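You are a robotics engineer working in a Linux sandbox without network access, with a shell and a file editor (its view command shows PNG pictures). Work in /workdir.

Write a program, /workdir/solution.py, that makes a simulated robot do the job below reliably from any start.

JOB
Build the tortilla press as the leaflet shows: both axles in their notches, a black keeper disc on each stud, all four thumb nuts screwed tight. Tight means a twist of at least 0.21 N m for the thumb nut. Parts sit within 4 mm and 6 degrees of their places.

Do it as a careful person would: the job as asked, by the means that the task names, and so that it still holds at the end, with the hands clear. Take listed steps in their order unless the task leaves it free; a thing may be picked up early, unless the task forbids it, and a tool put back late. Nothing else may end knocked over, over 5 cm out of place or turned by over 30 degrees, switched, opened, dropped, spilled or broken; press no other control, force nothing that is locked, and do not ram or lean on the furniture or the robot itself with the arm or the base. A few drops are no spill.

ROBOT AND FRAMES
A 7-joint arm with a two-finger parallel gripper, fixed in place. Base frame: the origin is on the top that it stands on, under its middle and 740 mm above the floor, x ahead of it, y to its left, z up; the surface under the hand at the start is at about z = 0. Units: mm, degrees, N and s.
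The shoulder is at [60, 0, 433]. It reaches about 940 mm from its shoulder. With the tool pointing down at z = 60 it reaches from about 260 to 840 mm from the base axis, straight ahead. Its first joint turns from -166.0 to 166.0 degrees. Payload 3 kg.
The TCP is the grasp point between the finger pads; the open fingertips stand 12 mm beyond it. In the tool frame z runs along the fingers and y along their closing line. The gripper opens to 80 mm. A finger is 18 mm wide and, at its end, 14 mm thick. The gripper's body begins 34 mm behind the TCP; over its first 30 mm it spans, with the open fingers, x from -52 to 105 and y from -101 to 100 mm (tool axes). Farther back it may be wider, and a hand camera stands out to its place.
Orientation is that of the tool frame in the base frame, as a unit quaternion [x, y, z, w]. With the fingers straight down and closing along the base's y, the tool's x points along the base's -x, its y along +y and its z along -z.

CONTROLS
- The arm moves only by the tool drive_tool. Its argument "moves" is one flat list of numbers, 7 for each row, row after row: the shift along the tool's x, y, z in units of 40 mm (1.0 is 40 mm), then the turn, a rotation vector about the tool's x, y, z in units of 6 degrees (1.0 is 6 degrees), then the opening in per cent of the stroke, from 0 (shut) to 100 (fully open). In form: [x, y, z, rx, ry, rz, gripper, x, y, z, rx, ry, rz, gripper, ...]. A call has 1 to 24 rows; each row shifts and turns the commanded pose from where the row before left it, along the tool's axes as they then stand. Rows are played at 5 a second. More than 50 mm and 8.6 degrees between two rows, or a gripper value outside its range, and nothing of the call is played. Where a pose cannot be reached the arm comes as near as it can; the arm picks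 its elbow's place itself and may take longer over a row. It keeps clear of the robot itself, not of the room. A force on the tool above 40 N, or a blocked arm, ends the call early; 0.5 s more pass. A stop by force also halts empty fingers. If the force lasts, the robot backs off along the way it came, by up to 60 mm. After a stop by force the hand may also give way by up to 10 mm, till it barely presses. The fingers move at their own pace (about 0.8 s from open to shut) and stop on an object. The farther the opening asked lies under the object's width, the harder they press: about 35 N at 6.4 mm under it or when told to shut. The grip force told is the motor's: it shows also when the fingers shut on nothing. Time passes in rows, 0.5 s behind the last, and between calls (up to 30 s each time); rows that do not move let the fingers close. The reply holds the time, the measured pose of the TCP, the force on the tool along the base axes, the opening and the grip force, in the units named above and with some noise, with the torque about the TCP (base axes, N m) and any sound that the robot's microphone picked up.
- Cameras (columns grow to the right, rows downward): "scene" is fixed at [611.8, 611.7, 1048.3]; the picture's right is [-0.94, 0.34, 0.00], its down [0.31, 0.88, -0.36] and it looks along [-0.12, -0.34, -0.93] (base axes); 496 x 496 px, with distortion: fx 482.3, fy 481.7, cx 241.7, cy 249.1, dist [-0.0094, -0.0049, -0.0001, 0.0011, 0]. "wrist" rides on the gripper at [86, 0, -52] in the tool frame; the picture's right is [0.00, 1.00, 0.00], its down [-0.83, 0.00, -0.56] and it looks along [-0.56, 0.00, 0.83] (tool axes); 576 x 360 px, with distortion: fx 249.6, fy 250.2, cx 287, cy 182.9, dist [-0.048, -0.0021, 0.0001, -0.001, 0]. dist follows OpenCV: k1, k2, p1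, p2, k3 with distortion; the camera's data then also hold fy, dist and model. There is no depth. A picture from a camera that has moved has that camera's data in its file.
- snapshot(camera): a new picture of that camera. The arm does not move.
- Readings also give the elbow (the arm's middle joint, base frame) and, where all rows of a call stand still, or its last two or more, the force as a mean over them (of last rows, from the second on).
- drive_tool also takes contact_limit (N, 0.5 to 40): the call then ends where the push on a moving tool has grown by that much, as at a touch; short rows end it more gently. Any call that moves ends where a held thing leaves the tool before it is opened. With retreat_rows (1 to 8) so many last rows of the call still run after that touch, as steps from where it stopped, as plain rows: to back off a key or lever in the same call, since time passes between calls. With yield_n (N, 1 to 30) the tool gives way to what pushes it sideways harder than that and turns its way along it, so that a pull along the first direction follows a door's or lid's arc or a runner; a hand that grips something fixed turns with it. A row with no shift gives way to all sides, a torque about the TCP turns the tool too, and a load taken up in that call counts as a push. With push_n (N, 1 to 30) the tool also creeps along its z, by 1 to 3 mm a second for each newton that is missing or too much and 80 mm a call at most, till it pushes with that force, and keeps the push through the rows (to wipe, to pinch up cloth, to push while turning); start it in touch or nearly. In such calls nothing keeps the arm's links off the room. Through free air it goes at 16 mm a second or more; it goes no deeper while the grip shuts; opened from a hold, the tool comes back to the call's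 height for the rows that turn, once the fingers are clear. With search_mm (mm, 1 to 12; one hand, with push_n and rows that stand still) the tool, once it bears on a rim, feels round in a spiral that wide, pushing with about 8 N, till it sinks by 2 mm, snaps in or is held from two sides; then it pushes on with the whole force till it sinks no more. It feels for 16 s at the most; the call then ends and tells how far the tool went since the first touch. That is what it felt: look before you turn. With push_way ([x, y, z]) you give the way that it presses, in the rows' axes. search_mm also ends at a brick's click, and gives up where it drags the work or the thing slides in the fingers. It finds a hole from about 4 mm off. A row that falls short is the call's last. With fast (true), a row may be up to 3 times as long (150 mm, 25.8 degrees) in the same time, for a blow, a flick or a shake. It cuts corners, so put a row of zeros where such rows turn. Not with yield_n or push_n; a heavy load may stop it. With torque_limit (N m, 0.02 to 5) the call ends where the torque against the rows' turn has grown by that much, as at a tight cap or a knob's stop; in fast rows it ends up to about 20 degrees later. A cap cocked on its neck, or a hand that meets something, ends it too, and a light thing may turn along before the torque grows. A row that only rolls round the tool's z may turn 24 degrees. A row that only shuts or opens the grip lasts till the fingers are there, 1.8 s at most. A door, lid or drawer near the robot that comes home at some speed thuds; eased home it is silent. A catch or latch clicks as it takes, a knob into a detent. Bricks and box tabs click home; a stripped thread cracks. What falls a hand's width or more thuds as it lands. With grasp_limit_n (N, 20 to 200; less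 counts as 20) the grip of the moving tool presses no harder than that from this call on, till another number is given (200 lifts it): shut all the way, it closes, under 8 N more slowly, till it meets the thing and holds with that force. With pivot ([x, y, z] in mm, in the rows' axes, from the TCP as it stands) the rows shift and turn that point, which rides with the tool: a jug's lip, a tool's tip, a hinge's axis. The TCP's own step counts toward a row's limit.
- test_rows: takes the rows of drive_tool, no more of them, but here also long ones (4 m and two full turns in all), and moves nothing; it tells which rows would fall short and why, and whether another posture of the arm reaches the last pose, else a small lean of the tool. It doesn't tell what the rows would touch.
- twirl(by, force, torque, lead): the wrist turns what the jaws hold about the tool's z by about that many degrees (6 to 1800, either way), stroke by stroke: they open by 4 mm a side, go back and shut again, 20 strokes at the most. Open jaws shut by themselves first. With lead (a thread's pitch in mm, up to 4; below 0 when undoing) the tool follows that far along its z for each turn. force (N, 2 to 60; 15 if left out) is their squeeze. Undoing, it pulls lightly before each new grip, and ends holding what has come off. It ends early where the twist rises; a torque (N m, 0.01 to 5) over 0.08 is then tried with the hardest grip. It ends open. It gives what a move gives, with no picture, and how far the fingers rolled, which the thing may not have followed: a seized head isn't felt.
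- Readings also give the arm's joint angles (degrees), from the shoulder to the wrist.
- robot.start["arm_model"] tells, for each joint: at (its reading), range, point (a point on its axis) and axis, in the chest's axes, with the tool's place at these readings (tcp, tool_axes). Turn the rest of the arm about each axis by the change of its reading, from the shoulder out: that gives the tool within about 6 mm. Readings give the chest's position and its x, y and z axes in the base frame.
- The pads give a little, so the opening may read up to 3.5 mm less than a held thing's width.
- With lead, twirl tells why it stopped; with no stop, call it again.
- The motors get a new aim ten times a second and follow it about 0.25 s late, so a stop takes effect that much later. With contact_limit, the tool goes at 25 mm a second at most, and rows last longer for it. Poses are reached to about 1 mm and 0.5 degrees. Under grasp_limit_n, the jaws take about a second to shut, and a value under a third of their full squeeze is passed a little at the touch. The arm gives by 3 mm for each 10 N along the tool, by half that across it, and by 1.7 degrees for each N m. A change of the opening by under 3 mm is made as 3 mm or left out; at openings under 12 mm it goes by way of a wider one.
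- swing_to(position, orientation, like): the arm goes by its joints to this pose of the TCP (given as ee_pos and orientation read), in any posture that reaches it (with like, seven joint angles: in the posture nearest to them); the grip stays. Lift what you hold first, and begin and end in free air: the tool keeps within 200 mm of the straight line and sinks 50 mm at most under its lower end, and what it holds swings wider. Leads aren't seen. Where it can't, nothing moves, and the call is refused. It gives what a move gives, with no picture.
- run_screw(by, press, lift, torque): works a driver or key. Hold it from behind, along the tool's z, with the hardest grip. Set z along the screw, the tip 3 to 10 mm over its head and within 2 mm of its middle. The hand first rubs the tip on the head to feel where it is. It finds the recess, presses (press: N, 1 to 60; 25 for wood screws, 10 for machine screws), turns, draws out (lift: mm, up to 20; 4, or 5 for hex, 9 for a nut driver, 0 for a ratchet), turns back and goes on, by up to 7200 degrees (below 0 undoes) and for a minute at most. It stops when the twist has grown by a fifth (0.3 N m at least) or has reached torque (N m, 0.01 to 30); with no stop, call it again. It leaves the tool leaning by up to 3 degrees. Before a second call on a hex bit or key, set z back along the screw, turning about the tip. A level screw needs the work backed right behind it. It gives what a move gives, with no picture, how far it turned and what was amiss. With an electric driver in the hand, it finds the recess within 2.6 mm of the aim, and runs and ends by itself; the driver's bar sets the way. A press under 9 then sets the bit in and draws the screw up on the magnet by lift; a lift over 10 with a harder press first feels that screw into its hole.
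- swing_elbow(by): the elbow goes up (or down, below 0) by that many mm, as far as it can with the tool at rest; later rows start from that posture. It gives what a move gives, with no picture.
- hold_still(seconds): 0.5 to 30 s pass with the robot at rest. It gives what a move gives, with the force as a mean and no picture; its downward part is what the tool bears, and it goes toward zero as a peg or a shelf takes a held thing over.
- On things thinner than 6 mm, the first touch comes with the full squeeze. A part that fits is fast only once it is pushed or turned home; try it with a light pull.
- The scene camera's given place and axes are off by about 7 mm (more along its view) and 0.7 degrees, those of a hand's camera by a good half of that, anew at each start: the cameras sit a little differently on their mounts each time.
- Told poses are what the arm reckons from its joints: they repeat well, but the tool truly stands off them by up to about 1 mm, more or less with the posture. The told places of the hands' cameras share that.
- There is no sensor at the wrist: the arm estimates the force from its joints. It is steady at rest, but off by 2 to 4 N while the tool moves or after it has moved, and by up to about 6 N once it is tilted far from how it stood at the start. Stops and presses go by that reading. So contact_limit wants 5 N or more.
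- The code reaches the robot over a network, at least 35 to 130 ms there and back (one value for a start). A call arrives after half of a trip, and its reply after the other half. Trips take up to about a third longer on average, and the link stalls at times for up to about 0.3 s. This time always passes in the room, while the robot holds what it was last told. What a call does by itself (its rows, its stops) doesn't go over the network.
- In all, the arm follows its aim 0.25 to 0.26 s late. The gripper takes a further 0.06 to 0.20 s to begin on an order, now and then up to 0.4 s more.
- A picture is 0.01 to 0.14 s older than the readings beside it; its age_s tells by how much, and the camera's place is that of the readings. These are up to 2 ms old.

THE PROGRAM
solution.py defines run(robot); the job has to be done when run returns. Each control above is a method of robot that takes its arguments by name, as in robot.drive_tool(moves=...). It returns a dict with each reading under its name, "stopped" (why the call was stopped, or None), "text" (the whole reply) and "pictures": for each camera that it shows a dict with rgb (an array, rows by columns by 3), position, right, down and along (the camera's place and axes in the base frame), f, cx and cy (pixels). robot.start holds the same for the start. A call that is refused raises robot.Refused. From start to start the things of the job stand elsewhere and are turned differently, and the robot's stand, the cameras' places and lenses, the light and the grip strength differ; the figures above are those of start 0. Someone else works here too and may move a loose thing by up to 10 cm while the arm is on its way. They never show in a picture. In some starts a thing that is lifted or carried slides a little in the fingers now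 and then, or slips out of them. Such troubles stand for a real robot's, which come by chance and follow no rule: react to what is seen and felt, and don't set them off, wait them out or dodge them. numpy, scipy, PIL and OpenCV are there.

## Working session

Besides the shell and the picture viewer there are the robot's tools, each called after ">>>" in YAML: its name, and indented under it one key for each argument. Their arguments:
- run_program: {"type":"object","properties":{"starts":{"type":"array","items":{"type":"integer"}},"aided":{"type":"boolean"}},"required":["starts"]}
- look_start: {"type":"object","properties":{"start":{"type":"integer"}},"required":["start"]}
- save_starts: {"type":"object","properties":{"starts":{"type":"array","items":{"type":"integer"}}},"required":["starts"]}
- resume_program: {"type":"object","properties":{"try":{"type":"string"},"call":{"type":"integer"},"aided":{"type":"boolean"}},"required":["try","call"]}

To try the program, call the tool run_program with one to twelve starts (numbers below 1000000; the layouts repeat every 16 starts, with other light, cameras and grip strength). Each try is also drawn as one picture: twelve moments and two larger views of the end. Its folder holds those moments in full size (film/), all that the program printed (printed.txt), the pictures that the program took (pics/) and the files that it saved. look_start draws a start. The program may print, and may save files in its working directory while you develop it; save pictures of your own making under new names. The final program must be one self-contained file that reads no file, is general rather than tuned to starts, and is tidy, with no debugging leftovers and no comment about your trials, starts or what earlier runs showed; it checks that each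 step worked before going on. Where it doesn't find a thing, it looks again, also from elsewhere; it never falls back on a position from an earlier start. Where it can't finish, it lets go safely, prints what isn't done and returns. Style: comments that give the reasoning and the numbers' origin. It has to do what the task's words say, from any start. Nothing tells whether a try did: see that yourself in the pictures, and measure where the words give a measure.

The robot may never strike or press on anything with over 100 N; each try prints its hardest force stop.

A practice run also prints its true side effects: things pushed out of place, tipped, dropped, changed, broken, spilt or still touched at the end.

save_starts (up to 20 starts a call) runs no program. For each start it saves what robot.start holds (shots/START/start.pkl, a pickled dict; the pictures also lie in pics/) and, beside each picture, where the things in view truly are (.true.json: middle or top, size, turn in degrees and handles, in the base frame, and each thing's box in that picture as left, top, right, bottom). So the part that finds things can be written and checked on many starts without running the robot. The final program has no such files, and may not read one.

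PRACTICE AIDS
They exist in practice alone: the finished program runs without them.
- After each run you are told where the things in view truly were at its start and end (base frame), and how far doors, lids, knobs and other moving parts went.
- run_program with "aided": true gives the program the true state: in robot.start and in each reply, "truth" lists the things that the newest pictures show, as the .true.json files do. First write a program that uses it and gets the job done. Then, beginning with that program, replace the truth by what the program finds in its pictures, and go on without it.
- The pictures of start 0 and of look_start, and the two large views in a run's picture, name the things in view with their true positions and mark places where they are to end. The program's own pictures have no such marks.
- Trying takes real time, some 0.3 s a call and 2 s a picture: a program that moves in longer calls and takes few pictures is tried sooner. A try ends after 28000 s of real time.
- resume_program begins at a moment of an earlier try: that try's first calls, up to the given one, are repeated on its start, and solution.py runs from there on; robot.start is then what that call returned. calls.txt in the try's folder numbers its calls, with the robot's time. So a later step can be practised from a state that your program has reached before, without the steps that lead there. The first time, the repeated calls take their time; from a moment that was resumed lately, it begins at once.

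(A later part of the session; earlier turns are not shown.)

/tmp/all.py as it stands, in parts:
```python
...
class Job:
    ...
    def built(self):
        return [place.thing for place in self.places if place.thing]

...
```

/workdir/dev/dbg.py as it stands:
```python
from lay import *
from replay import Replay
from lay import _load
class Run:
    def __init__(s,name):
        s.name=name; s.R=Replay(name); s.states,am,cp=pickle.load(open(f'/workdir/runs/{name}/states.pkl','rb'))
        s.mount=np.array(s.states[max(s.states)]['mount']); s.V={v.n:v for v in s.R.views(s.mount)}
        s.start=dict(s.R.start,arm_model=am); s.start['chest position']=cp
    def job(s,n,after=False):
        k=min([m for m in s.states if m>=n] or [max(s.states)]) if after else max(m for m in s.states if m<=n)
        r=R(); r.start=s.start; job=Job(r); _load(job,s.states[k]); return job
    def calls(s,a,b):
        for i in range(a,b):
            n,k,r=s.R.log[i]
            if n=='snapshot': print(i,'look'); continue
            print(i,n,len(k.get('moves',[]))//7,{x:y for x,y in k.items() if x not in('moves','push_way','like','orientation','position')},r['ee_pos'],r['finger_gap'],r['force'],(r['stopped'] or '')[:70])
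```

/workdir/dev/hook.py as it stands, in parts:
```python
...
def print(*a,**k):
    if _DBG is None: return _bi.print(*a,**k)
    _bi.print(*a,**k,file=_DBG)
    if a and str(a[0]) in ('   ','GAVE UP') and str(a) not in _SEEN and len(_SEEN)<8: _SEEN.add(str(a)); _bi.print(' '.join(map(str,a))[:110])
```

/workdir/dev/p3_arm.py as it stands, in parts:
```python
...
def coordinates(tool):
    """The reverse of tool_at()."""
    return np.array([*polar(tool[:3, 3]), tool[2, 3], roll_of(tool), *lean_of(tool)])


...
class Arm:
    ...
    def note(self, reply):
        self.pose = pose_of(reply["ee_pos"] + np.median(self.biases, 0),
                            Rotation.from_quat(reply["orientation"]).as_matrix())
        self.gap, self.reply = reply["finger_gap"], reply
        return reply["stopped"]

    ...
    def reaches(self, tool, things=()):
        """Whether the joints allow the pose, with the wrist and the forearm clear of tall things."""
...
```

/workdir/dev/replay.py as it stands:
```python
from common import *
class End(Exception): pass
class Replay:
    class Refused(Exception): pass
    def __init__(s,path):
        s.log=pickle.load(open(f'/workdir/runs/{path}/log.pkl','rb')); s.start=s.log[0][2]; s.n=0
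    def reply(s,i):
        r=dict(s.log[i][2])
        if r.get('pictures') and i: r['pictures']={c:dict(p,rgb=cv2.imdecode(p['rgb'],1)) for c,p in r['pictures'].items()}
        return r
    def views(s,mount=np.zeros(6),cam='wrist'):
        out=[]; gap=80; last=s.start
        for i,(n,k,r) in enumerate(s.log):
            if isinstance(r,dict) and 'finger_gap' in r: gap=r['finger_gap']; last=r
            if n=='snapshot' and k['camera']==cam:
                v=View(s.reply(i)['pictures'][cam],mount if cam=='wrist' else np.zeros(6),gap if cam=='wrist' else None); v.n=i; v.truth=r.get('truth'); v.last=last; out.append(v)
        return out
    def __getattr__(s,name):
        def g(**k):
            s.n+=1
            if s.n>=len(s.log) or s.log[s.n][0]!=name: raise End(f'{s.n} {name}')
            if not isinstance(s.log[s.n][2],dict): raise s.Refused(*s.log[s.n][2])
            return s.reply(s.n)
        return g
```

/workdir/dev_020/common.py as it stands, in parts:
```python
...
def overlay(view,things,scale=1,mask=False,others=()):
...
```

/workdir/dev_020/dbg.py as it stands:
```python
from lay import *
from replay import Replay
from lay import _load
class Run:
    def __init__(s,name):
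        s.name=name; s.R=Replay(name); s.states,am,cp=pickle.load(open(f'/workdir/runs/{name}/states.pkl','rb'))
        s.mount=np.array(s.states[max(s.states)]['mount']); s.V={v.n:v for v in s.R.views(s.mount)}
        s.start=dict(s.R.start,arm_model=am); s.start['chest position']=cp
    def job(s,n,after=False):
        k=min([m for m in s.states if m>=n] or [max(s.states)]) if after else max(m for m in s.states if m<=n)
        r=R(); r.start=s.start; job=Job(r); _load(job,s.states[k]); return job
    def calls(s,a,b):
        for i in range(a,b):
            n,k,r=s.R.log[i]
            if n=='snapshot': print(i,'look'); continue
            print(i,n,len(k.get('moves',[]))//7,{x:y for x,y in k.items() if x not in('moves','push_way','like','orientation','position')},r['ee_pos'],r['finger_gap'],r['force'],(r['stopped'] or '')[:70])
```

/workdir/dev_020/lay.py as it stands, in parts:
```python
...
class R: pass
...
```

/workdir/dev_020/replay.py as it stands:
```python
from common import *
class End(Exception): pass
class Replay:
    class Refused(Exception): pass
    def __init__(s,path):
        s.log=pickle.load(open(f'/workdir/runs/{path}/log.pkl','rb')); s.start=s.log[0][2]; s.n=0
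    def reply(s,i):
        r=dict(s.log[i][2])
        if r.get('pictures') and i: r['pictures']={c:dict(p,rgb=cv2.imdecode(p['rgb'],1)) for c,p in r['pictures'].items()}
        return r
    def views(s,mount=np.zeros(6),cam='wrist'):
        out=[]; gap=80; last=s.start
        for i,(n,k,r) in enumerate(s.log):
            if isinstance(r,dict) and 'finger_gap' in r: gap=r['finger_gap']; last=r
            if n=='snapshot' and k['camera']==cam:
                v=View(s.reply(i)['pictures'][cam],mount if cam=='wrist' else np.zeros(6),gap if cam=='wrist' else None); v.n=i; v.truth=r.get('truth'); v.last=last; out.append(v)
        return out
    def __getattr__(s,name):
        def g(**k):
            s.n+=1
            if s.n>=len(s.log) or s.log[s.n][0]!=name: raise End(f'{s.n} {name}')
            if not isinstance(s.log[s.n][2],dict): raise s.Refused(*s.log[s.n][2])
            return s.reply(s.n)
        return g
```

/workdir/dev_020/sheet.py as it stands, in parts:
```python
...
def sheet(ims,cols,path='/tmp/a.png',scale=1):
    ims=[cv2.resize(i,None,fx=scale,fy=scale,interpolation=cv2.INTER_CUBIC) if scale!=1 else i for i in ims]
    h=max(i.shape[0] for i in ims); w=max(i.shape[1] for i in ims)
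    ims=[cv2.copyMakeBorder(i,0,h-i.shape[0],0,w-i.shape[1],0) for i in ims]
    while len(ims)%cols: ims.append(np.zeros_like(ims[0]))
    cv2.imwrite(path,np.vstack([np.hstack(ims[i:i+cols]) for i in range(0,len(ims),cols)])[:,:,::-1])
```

```bash
cd /workdir/runs; for s in 33 46 36; do echo "=== $s"; cat 021_start$s/debug.txt | cut -c1-140 | grep -v "untangled\|  base" | awk '/searched/{n++; if(n>5) next} {print}' | uniq | sed -n '/top plate/,$p' | ( [ $s = 36 ] && sed -n '/press lever/,$p' || cat ) | head -32; done
```

```text
=== 33
[58] top plate
[58]   plan plate cost 12.9 open 42 [8.0, 0.0, 43.0, -16.0, -16.0, -89.0] [-15.0, 0.0, 0.0]
  take [787.7, 411.4, 4.1] 98.9 score 0.64 last 0.84 tilt 0.1
  gap 29.2 40.2 [0.3, -0.4, -0.8, 0.9, 0.1, 0.2]
  grip [0.0, -0.2, 2.6, 0.6, 0.6, -0.5] 0.83 2 25.7
  stop stopped in row 12: the held thing left the tool; the commanded pose is now the measured one 0.0
    the plate slipped out of the fingers
[68]   searched [623.0, 403.0, 0.0] 0 {}
  plan plate cost 9.2 open 36 [8.0, 0.0, 36.0, -24.0, -24.0, -88.0] [0.0, -0.0, 0.0]
    the plate is not where it was
[73]   searched [754.0, 389.0, 0.0] 0 {'plate': 1}
  plan plate cost 13.7 open 36 [8.0, -12.0, 34.0, 0.0, 0.0, -90.0] [0.0, 0.0, 0.0]
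    the plate is not where it was
    there is no plate in sight
  plan plate cost 16.2 open 36 [8.0, -24.0, 34.0, 0.0, 0.0, -90.0] [0.0, 0.0, 0.0]
    the plate is not where it was
  plan plate cost 20.2 open 42 [8.0, -12.0, 40.0, 0.0, 0.0, -90.0] [-15.0, 0.0, 0.0]
    the plate is not where it was
  plan plate cost 19.5 open 42 [8.0, -12.0, 40.0, 0.0, 0.0, -90.0] [15.0, 0.0, 0.0]
    the plate is not where it was
  plan plate cost 21.8 open 48 [8.0, -12.0, 45.0, 0.0, 0.0, -90.0] [-25.0, 0.0, 0.0]
    the plate is not where it was
  plan plate cost 20.2 open 40 [8.0, -24.0, 40.0, 8.0, 8.0, -90.0] [-10.0, 0.0, 0.0]
    the plate is not where it was
  plan plate cost 20.2 open 40 [8.0, -24.0, 40.0, 8.0, 8.0, -90.0] [10.0, 0.0, -0.0]
    the plate is not where it was
  plan plate cost 22.4 open 36 [8.0, -24.0, 36.0, -16.0, -16.0, -89.0] [0.0, 0.0, 0.0]
    the plate is not where it was
  plan plate cost 26.9 open 48 [8.0, -12.0, 46.0, -8.0, -8.0, -90.0] [-25.0, -0.0, -0.0]
    the plate is not where it was
  plan plate cost 5.1 open 38 [8.0, 0.0, 37.0, -8.0, -8.0, -90.0] [5.0, 0.0, 0.0]
    the plate is not where it was
=== 46
[51] top plate
[51]   plan plate cost 18.8 open 48 [8.0, 0.0, 47.0, -16.0, -16.0, -89.0] [25.0, -0.0, 0.0]
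  take [825.5, -382.2, 3.5] 137.5 score 0.75 last 0.91 tilt 0.1
  stop stopped in row 7: the force on the tool changed by as much as was asked; the commanded pose now lies 47.7
  gap 29.8 20.0 [-0.3, 1.0, -0.9, -0.7, -0.2, -0.1]
  stop stopped in row 8: the held thing left the tool; the commanded pose is now the measured one 0.0
    the plate slipped out of the fingers
[60]   searched [797.0, -366.0, 0.0] 0 {}
  plan plate cost 16.1 open 48 [8.0, 0.0, 46.0, -8.0, -8.0, -90.0] [25.0, -0.0, 0.0]
  take [819.6, -386.7, 3.7] 133.8 score 0.68 last 0.84 tilt 0.1
  stop stopped in row 7: the force on the tool changed by as much as was asked; the commanded pose now lies 47.6
  gap 29.3 20.1 [1.2, -1.2, -1.0, -0.6, 0.2, -0.0]
  stop stopped in row 4: the held thing left the tool; the commanded pose is now the measured one 0.0
    the plate slipped out of the fingers
[72]   searched [805.0, -377.0, 0.0] 0 {}
    there is no room for the fingers at the plate
[75]   searched [831.0, -399.0, 0.0] 0 {}
    there is no room for the fingers at the plate
[78]   searched [831.0, -399.0, 0.0] 0 {}
    there is no room for the fingers at the plate
[81]   searched [831.0, -399.0, 0.0] 0 {}
    there is no room for the fingers at the plate
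GAVE UP the top plate could not be put in place
[114] GAVE UP 12 top plate
=== 36
[152] press lever
[152]   plan lever cost 9.0 open 35 [30.0, 0.0, 16.0, -47.0, 0.0, 174.0] [0.0, 0.0, -0.0]
    the lever is not where it was
[154]     there is no room for the fingers at the lever
[155]   searched [70.0, 321.0, -0.0] 0 {}
    there is no room for the fingers at the lever
  searched [69.0, 271.0, -0.0] 0 {}
    there is no room for the fingers at the lever
[164]   searched [70.0, 268.0, -0.0] 0 {}
    there is no room for the fingers at the lever
[167]   searched [68.0, 313.0, -0.0] 0 {}
    there is no room for the fingers at the lever
[170]   searched [71.0, 317.0, -0.0] 0 {}
    there is no room for the fingers at the lever
GAVE UP the press lever could not be put in place
[200] GAVE UP 9 press lever
```

```bash
cd /workdir/runs; ls 021_start33/film; python - <<'E'
import cv2,numpy as np
ims=[cv2.imread(f'/workdir/runs/021_start{s}/film.png')[600:1000,120:520] for s in (33,37,38,46)]
cv2.imwrite('/tmp/a.png',np.hstack(ims))
E
```

```text
00_0s.png
01_39s.png
02_98s.png
03_144s.png
04_219s.png
05_322s.png
06_402s.png
07_561s.png
08_775s.png
09_961s.png
10_1127s.png
11_1297s.png
```

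View /tmp/a.png

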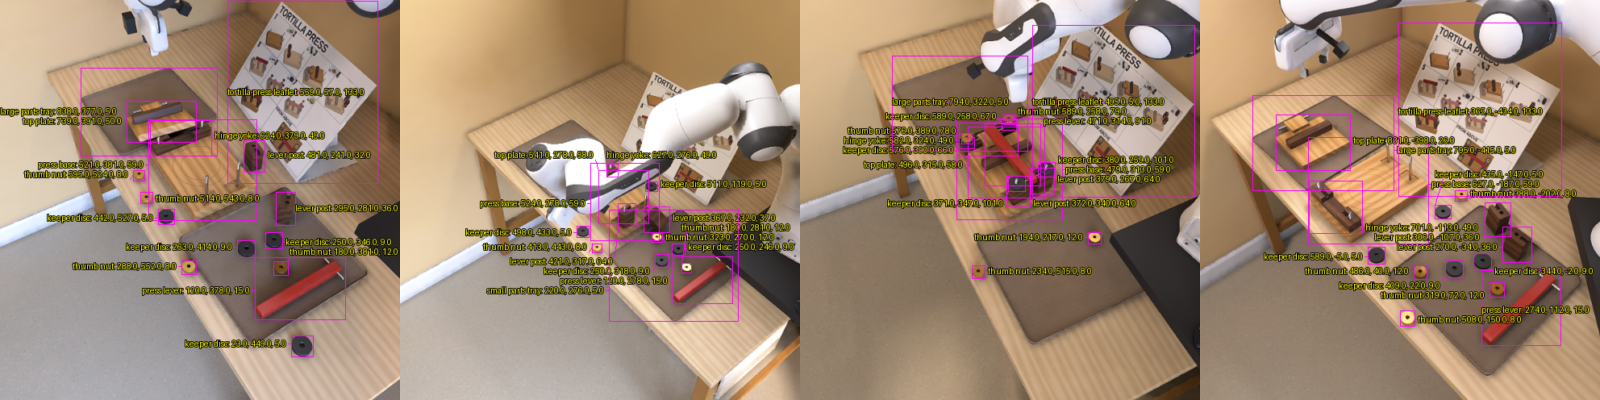

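```bash
cd /workdir/runs; cat 021_start37/debug.txt | cut -c1-140 | grep -v "untangled\|  base" | sed -n '/lever post 2/,$p' | awk '/searched/{n++; if(n>4) next} {print}' | uniq | head -24; cd ../dev; python - <<'E'
from dbg import *
ims=[]
U=Run('021_start33'); ns=[n for n in U.V if n>68][:4]; print(ns); ims+=[U.V[n].rgb for n in ns[:3]]
U=Run('021_start37'); d=[i for i,x in enumerate(U.R.log) if isinstance(x[2],dict) and 'left the' in str(x[2].get('stopped'))]; print(d); U.calls(d[0]-3,d[0]+1)
ns=[n for n in U.V if n>d[0]][:5]; print(ns); ims+=[U.V[n].rgb for n in ns[:3]]
sheet(ims,3)
E
```

```text
[123] lever post 2
[123]   plan post cost 6.6 open 42 [0.0, 2.0, 57.0, -8.0, -8.0, -90.0] [0.0, 0.0, 0.0]
  take [220.4, 171.5, 3.9] -89.9 score 0.72 last 0.70 tilt 0.0
  gap 32.0 23.4 [0.1, 0.6, -0.1, 0.3, 0.2, 0.2]
  grip [-0.3, -0.3, -0.1, -0.2, -0.2, 0.3] 0.86 2 32.0
  stop stopped in row 13: the held thing left the tool; the commanded pose is now the measured one 0.0
    the post slipped out of the fingers
  searched [357.0, 239.0, 0.0] 0 {}
  plan post cost 12.3 open 56 [0.0, 0.0, 57.0, 0.0, 0.0, 180.0] [0.0, 0.0, 0.0]
    the post is not where it was
[141]   searched [452.0, 281.0, 0.0] 0 {'post': 1}
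  searched [452.0, 281.0, 0.0] 1 {'post': 1}
  searched [524.0, 279.0, -1.0] 0 {'post': 1}
    there is no post in sight
    there is no room for the fingers at the post
    there is no post in sight
  plan post cost 4.6 open 42 [0.0, 2.0, 57.0, 0.0, 0.0, -90.0] [0.0, 0.0, 0.0]
    the post is not where it was
[398]   plan post cost 6.8 open 42 [0.0, 2.0, 57.0, 0.0, 0.0, -90.0] [0.0, 0.0, 0.0]
    the post is not where it was
  plan post cost 6.3 open 44 [0.0, 2.0, 57.0, 0.0, 0.0, -90.0] [5.0, 0.0, 0.0]
    the post is not where it was
[461]   plan post cost 3.3 open 42 [0.0, 2.0, 57.0, 0.0, 0.0, -90.0] [0.0, 0.0, 0.0]
    the post is not where it was
[71, 73, 76, 78]
[132]
129 drive_tool 2 {} [222.1, 170.5, 60.9] 32.0 [2.1, 2.6, 0.8] 
130 drive_tool 6 {'contact_limit': 25} [222.0, 171.2, 85.7] 32.0 [2.2, 1.0, -2.3] 
131 look
132 drive_tool 20 {} [356.9, 238.1, 212.8] 0.0 [0.8, 1.0, 0.1] stopped in row 13: the held thing left the tool; the commanded pose is
[138, 141, 145, 147, 149]
```

View /tmp/a.png

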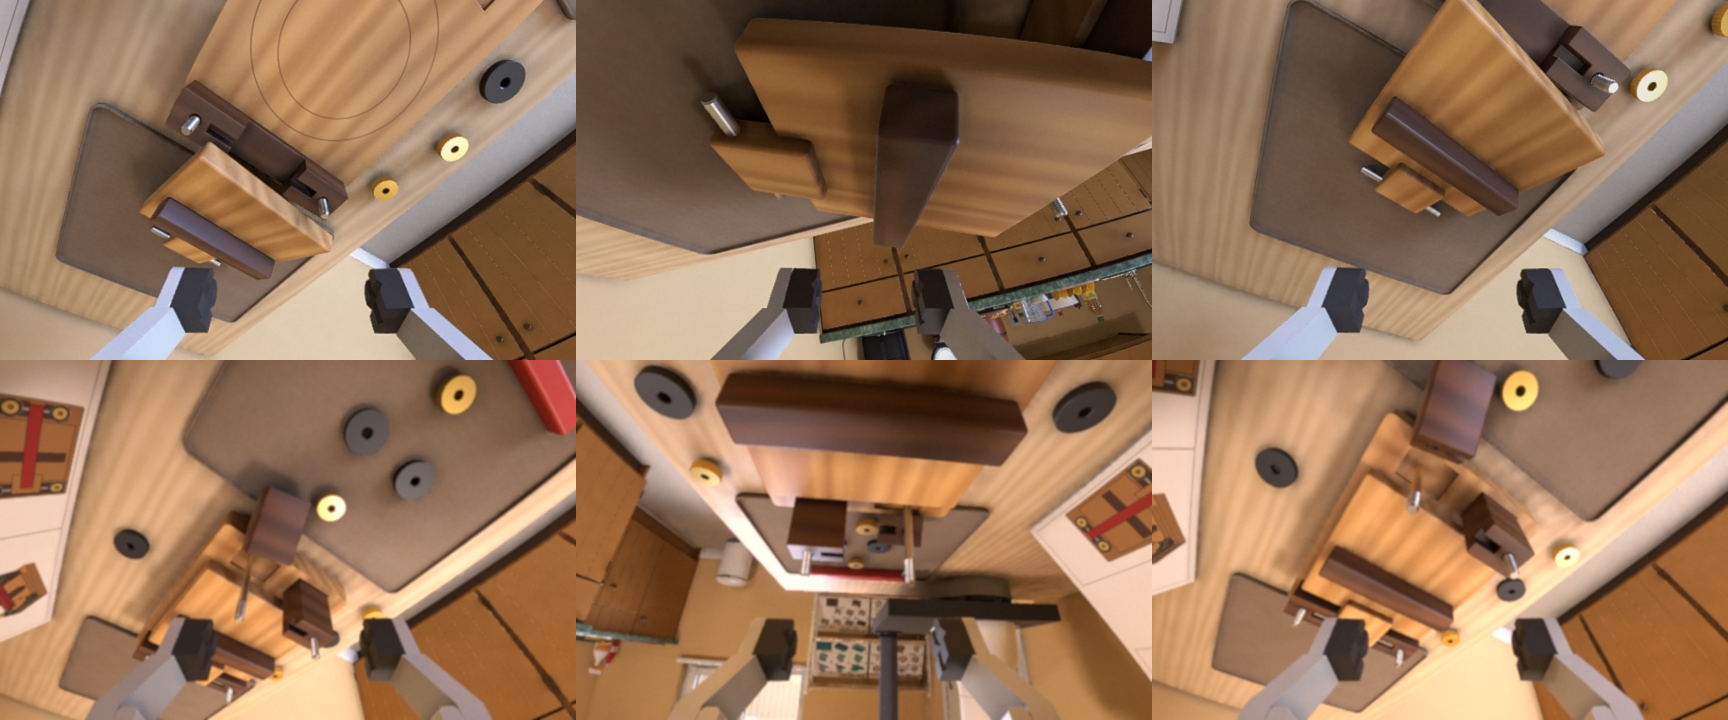

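```bash
cd /workdir/runs; f(){ cat 021_start$1/debug.txt | cut -c1-150 | grep -v "untangled\|stop stopped in row .*force on the tool changed" | sed -n "/$2/,\$p" | uniq | head -$3; }; echo == 38; f 38 "nut on short stud 1" 60 | grep -v "  base\|  grip"; echo == 39; grep -B12 -A8 "not down" 021_start39/debug.txt | cut -c1-150 | grep -v " grip \|  base"; echo == 44; f 44 "top plate" 48
```

```text
== 38
[282] thumb nut on short stud 1
[282]   plan nut cost 6.2 open 40 [0.0, 0.0, 18.0, -0.0, -0.0, -120.0] [0.0, 0.0, 0.0]
  take [432.8, 490.4, 0.0] 0.4 score 0.73 last 0.78 tilt 0.0
  gap 28.9 25.6 [0.1, 0.1, -0.3, -0.3, -0.0, -0.2]
  lowered [0.1, -0.2, -8.1, 0.5, 0.4, 0.2] h 8.1 [-0.3, -0.4, -0.1]
  twirled h 3.0 None 1030.0 7
  twirled h -1.0 None 900.0 6
  twirled h -3.2 None 407.0 7
  placed [0.0, 0.2, 1.4, -0.6, -0.5, 0.0] 0.71
    the nut is not down on its disc yet
  twirled h 0.9 the twist at the wrist rose to the torque asked for 89.0 4
  placed [-0.5, -0.3, 0.3, 1.0, -1.1, 0.0] 0.88
[333] thumb nut on short stud 2
[333]   plan nut cost 6.2 open 40 [0.0, 0.0, 18.0, 0.0, 0.0, 45.0] [0.0, 0.0, 0.0]
  take [130.4, 330.4, 4.0] 0.5 score 0.83 last 0.75 tilt 0.0
  gap 28.6 26.2 [-0.1, -0.3, -0.2, -0.0, -0.0, -0.1]
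  lowered [-0.3, -0.0, -10.0, -0.2, -0.0, -0.1] h 10.0 [-0.6, 1.3, 0.1]
  rocked [-1.7, -0.5, -5.6, -0.0, -0.2, -0.1] [1.0, 1.4, 3.2]
  twirled h 2.2 None 1030.0 7
  twirled h -1.9 None 900.0 6
  placed [-0.3, 0.2, -0.2, -0.8, -0.5, 0.0] 0.81
    the nut is not down on its disc yet
[369]     there is no clear way for the arm
GAVE UP the thumb nut on short stud 2 could not be put in place
[369] GAVE UP there is no clear way for the arm
GAVE UP 4 thumb nut on short stud 1
== 39
[365]   stop stopped in row 11: the force on the tool changed by as much as was asked; the commanded pose now lie 29.2
  lowered [-0.2, 0.1, -6.8, 0.3, -0.0, -0.1] h 6.8 [1.6, 0.3, -2.8]
  twirled h 3.5 None 1040.0 7
  twirled h -0.0 None 900.0 6
  twirled h -3.0 None 529.0 9
  placed [0.1, 0.0, 0.2, -0.5, 0.0, 0.0] 0.80
    the nut is not down on its disc yet
  twirled h 0.7 the twist at the wrist rose to the torque asked for 177.0 4
  placed [0.0, -0.1, -0.3, 0.8, -0.2, 0.0] 0.89
[388] thumb nut on tall stud 2
[388]   plan nut cost 7.3 open 40 [0.0, 0.0, 18.0, -0.0, -0.0, -165.0] [0.0, 0.0, -0.0]
  take [239.2, -408.1, -0.0] 0.6 score 0.79 last 0.77 tilt 0.0
  gap 28.9 25.9 [-0.1, 0.1, -0.3, -0.0, 0.1, 0.1]
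== 44
[65] top plate
[65]   plan plate cost 11.7 open 38 [8.0, 0.0, 39.0, -24.0, -24.0, -88.0] [-5.0, 0.0, 0.0]
  take [825.4, 356.0, 3.6] 93.2 score 0.70 last 0.80 tilt 0.1
  gap 27.3 19.8 [0.1, -0.2, -0.0, 0.1, 0.2, 0.0]
  grip [-0.0, -0.1, 0.8, 0.1, 0.0, -0.1] 0.80 2 26.0
  grip [-0.0, 0.0, 0.1, -0.2, -0.0, -0.1] 0.84 2 26.0
  base [11.4, -8.7, -1.0, 0.0, 0.0, -1.6] 0.42 0.56
  grip [0.0, -0.0, -0.0, 0.0, 0.0, 0.1] 0.85 2 26.0
  lowered [-6.3, -0.0, -11.5, 0.6, -0.3, -0.3] h 13.1 [-0.7, -1.2, 0.2]
  felt None [-5.8, 2.3, -10.1, 0.9, -0.2, -0.1]
  rocked [-6.0, 1.7, -10.7, 0.4, -0.3, -0.6] [-0.3, -1.5, 0.1]
  rocked [-6.2, 2.4, -10.9, 0.2, -0.1, -0.4] [-0.1, -1.2, -0.4]
  grip [-0.3, 0.2, 0.4, 0.3, -2.6, 0.4] 0.82 2 26.0
  grip [-0.0, -0.4, -0.1, 0.0, -0.1, 0.4] 0.78 2 26.0
  base [-0.1, -0.4, -0.4, 0.0, 0.0, -0.2] 0.64 0.61
  grip [0.2, 0.5, -0.0, -0.2, 0.3, -0.6] 0.69 2 26.0
  grip [0.1, -0.5, -0.1, -0.3, 0.1, -0.5] 0.69 47 26.0
  grip [-0.8, 0.0, 0.5, 0.7, -0.9, 1.6] 0.63 2 26.0
  grip [0.6, 0.4, -0.4, -0.3, 0.7, -0.8] 0.80 2 26.0
  lowered [-5.3, 0.5, -12.3, 0.6, 0.2, -1.2] h 13.4 [-0.2, -0.2, 0.1]
  felt stopped in row 1: it sank and bears again, or is held from t [-2.4, 2.3, -7.4, 1.8, 1.8, 1.5]
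  rocked [-2.3, 1.6, -7.8, 1.8, 1.5, 1.6] [2.0, -1.2, -0.7]
  rocked [-2.5, 1.6, -7.8, 1.8, 1.7, 1.4] [-0.3, 0.1, -1.7]
  rocked [-1.5, 2.7, -7.2, 1.9, 1.8, 1.2] [-0.4, -2.9, 1.0]
  grip [0.1, -0.1, 0.5, 0.0, -1.9, -0.0] 0.79 2 26.0
  grip [0.5, -0.2, -0.3, -0.2, 0.1, -0.4] 0.80 2 26.0
  base [0.4, -0.1, 1.0, -0.0, -0.0, 0.0] 0.73 0.77
  grip [-0.4, 0.1, 0.3, 0.1, -0.1, 0.2] 0.78 2 26.0
  lowered [-5.6, -0.7, -12.2, 0.2, -0.3, 0.0] h 13.5 [0.1, -2.8, -2.2]
  felt stopped in row 1: it sank and bears again, or is held from t [0.8, -1.0, -5.4, 3.0, 0.3, 0.3]
  rocked [1.4, -1.4, -5.8, 3.2, 0.3, 0.3] [0.4, -3.7, -0.6]
  rocked [2.3, -1.8, -6.1, 3.2, 0.4, 0.4] [-1.2, -3.4, -0.7]
  rocked [3.0, -1.9, -6.2, 3.0, 0.3, 0.0] [-1.3, -2.1, -2.9]
    the plate would not go into its place
[130]   grip [0.1, -0.1, -0.2, 0.1, -0.1, -0.1] 0.80 2 26.0
  lowered [0.1, -0.5, -0.1, 0.1, -0.1, 0.3] h 0.0 [0.2, -3.0, -0.5]
  plan plate cost 5.1 open 38 [8.0, 0.0, 37.0, -8.0, -8.0, -90.0] [5.0, 0.0, 0.0]
  take [780.5, 372.3, 4.0] 179.9 score 0.75 last 0.86 tilt 0.2
  gap 27.3 19.6 [0.2, 0.7, 0.1, -0.3, -0.1, 0.1]
  grip [0.2, 0.3, 1.4, -0.3, 0.2, -0.1] 0.78 2 26.0
  grip [0.0, -0.1, -0.1, -0.0, -0.2, 0.1] 0.73 2 26.0
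  base [0.3, -0.1, 0.7, -0.0, -0.0, 0.1] 0.38 0.36
  refound [0.9, 0.4, 0.0, 0.0, 0.0, -1.1] 0.07
  refound [-0.0, 0.3, 0.0, -0.0, 0.0, 0.2] 0.04
    the press base is not to be seen
[151]   grip [-0.0, -0.1, 0.0, 0.1, -0.0, 0.1] 0.82 2 26.0
  lowered [-0.1, 0.1, -0.0, -0.3, -0.0, 0.1] h 0.0 [-0.5, -1.7, -1.8]
  plan plate cost 5.1 open 38 [8.0, 0.0, 37.0, -8.0, -8.0, -90.0] [5.0, 0.0, 0.0]
```

```bash
cd /workdir/dev; python - <<'E'
from dbg import *
U=Run('021_start38'); U.calls(358,371); job=U.job(369); a=job.arm
r=[x[2] for x in U.R.log[:370] if isinstance(x[2],dict) and 'ee_pos' in x[2]][-1]; a.note(r); print(coordinates(a.pose),np.round(r['joint angles']),a.reaches(a.pose))
for i in range(340,369):
    n,k,r=U.R.log[i]
    if n=='twirl': a.note(r); print(i,coordinates(a.pose),np.round(r['joint angles']),r['text'][:200])
U=Run('021_start44'); ks=sorted(U.states); print(ks[:8]); ns=[n for n in U.V if 55<n<152]; print(ns)
ims=[]
for n in (64,77,86):
    n=min(ns,key=lambda m:abs(m-n)); job=U.job(65); v=U.V[n]; ims.append(overlay(v,[job.base]+job.built(),1.5))
n=max(m for m in ns if m<152); ims.append(overlay(U.V[n],[job.base]+job.built(),1.5))
sheet(ims,2)
E
grep -B14 "top plate" ../runs/021_start44/debug.txt | head -15 | cut -c1-120
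```

```text
358 drive_tool 9 {} [589.7, 260.0, 137.2] 39.6 [-1.7, 0.5, 0.5] 
359 drive_tool 1 {} [589.7, 259.9, 137.2] 39.6 [-1.7, 0.5, 0.4] 
360 look
361 drive_tool 5 {} [587.4, 258.6, 108.6] 39.6 [-0.6, 0.6, 1.0] 
362 drive_tool 1 {'contact_limit': 12} [587.2, 257.4, 108.8] 39.6 [-1.6, -1.1, -0.4] 
363 drive_tool 1 {'contact_limit': 12} [587.5, 258.4, 108.6] 39.6 [-1.1, -0.6, 0.4] 
364 drive_tool 9 {'contact_limit': 8} [587.2, 258.1, 93.0] 39.6 [-2.3, -0.8, 1.4] 
365 twirl 0 {'by': 1800, 'lead': 1.25, 'torque': 0.25} [588.5, 258.2, 89.5] 45.4 [-2.7, -0.6, 0.7] 
366 twirl 0 {'by': 1800, 'lead': 1.25, 'torque': 0.25} [589.1, 259.1, 85.4] 46.1 [-1.0, 0.6, 1.3] 
367 drive_tool 4 {} [588.7, 258.7, 116.2] 46.1 [-1.7, -0.8, -0.2] 
368 drive_tool 4 {} [588.7, 258.3, 161.5] 46.1 [-2.4, -0.6, -0.6] 
369 look
370 drive_tool 5 {'contact_limit': 15} [588.6, 258.7, 201.1] 40.0 [-3.1, -0.2, -0.2] 
[ 588.9   26.   161.5 -131.4   -0.     0.3    0. ] [ 57.  37. -30. 116.  32.  35. 111.] False
365 [ 588.7   26.    89.5 -131.3   -0.2   -0.3   -0. ] [ 48.  44. -20. 114.  31.  27. 110.] t: 861.8
ee_pos: [588.5, 258.2, 89.5]
orientation: [0.795, 0.607, 0.001, 0.003]
force: [-2.7, -0.6, 0.7]
mean force: [-2.85, -0.55, 0.71]
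ft_torque: [0.18, -0.33, -0.05]
finger_gap: 45.4
gripper_force
366 [ 589.6   26.    85.4 -131.5   -0.     0.3    0. ] [ 47.  45. -19. 113.  30.  27. 111.] t: 924.6
ee_pos: [589.1, 259.1, 85.4]
orientation: [0.796, 0.606, -0.002, -0.001]
force: [-1.0, 0.6, 1.3]
mean force: [-1.08, 0.47, 1.32]
ft_torque: [0.02, -0.14, 0.04]
finger_gap: 46.1
gripper_force:
[45, 59, 63, 65, 80, 107, 124, 130]
[56, 59, 65, 67, 69, 74, 77, 80, 86, 89, 93, 98, 100, 107, 114, 117, 124, 131, 138, 140, 144, 147, 149, 151]
  searched [170.0, 326.0, 0.0] 0 {'nut': 1}
  searched [800.0, 322.0, -0.0] 0 {}
[45] [45] hinge yoke
[45]   plan yoke cost 13.2 open 63 [0.0, -58.0, 24.0, 0.0, 20.0, 0.0] [0.0, -0.0, 0.0]
  take [517.1, 186.3, 0.1] 77.1 score 0.78 last 0.82 tilt 0.0
  gap 52.9 19.8 [0.8, -0.1, -0.3, 0.0, -0.3, 0.1]
  grip [-0.3, 0.0, 0.3, -0.4, 0.1, -0.4] 0.72 2 52.9
  grip [1.0, 0.1, -0.3, 0.2, 0.2, 0.5] 0.84 2 52.9
  base [0.0, 0.0, 0.1, -0.0, 0.0, 0.0] 0.92 0.92
  grip [-0.1, 0.0, 0.0, -0.0, -0.1, -0.0] 0.83 2 52.9
[59]   stop stopped in row 11: the force on the tool changed by as much as was asked; the commanded pose now lie 52.9
  lowered [-0.3, -0.1, -0.0, -0.2, 0.1, -0.1] h -0.1 [0.4, -1.6, 1.1]
[63]   base [-0.2, 0.2, 0.2, -0.0, -0.0, -0.0] 0.89 0.89
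  placed [0.3, 0.2, -0.5, -0.0, 0.4, 0.2] 0.77
[65] top plate
```

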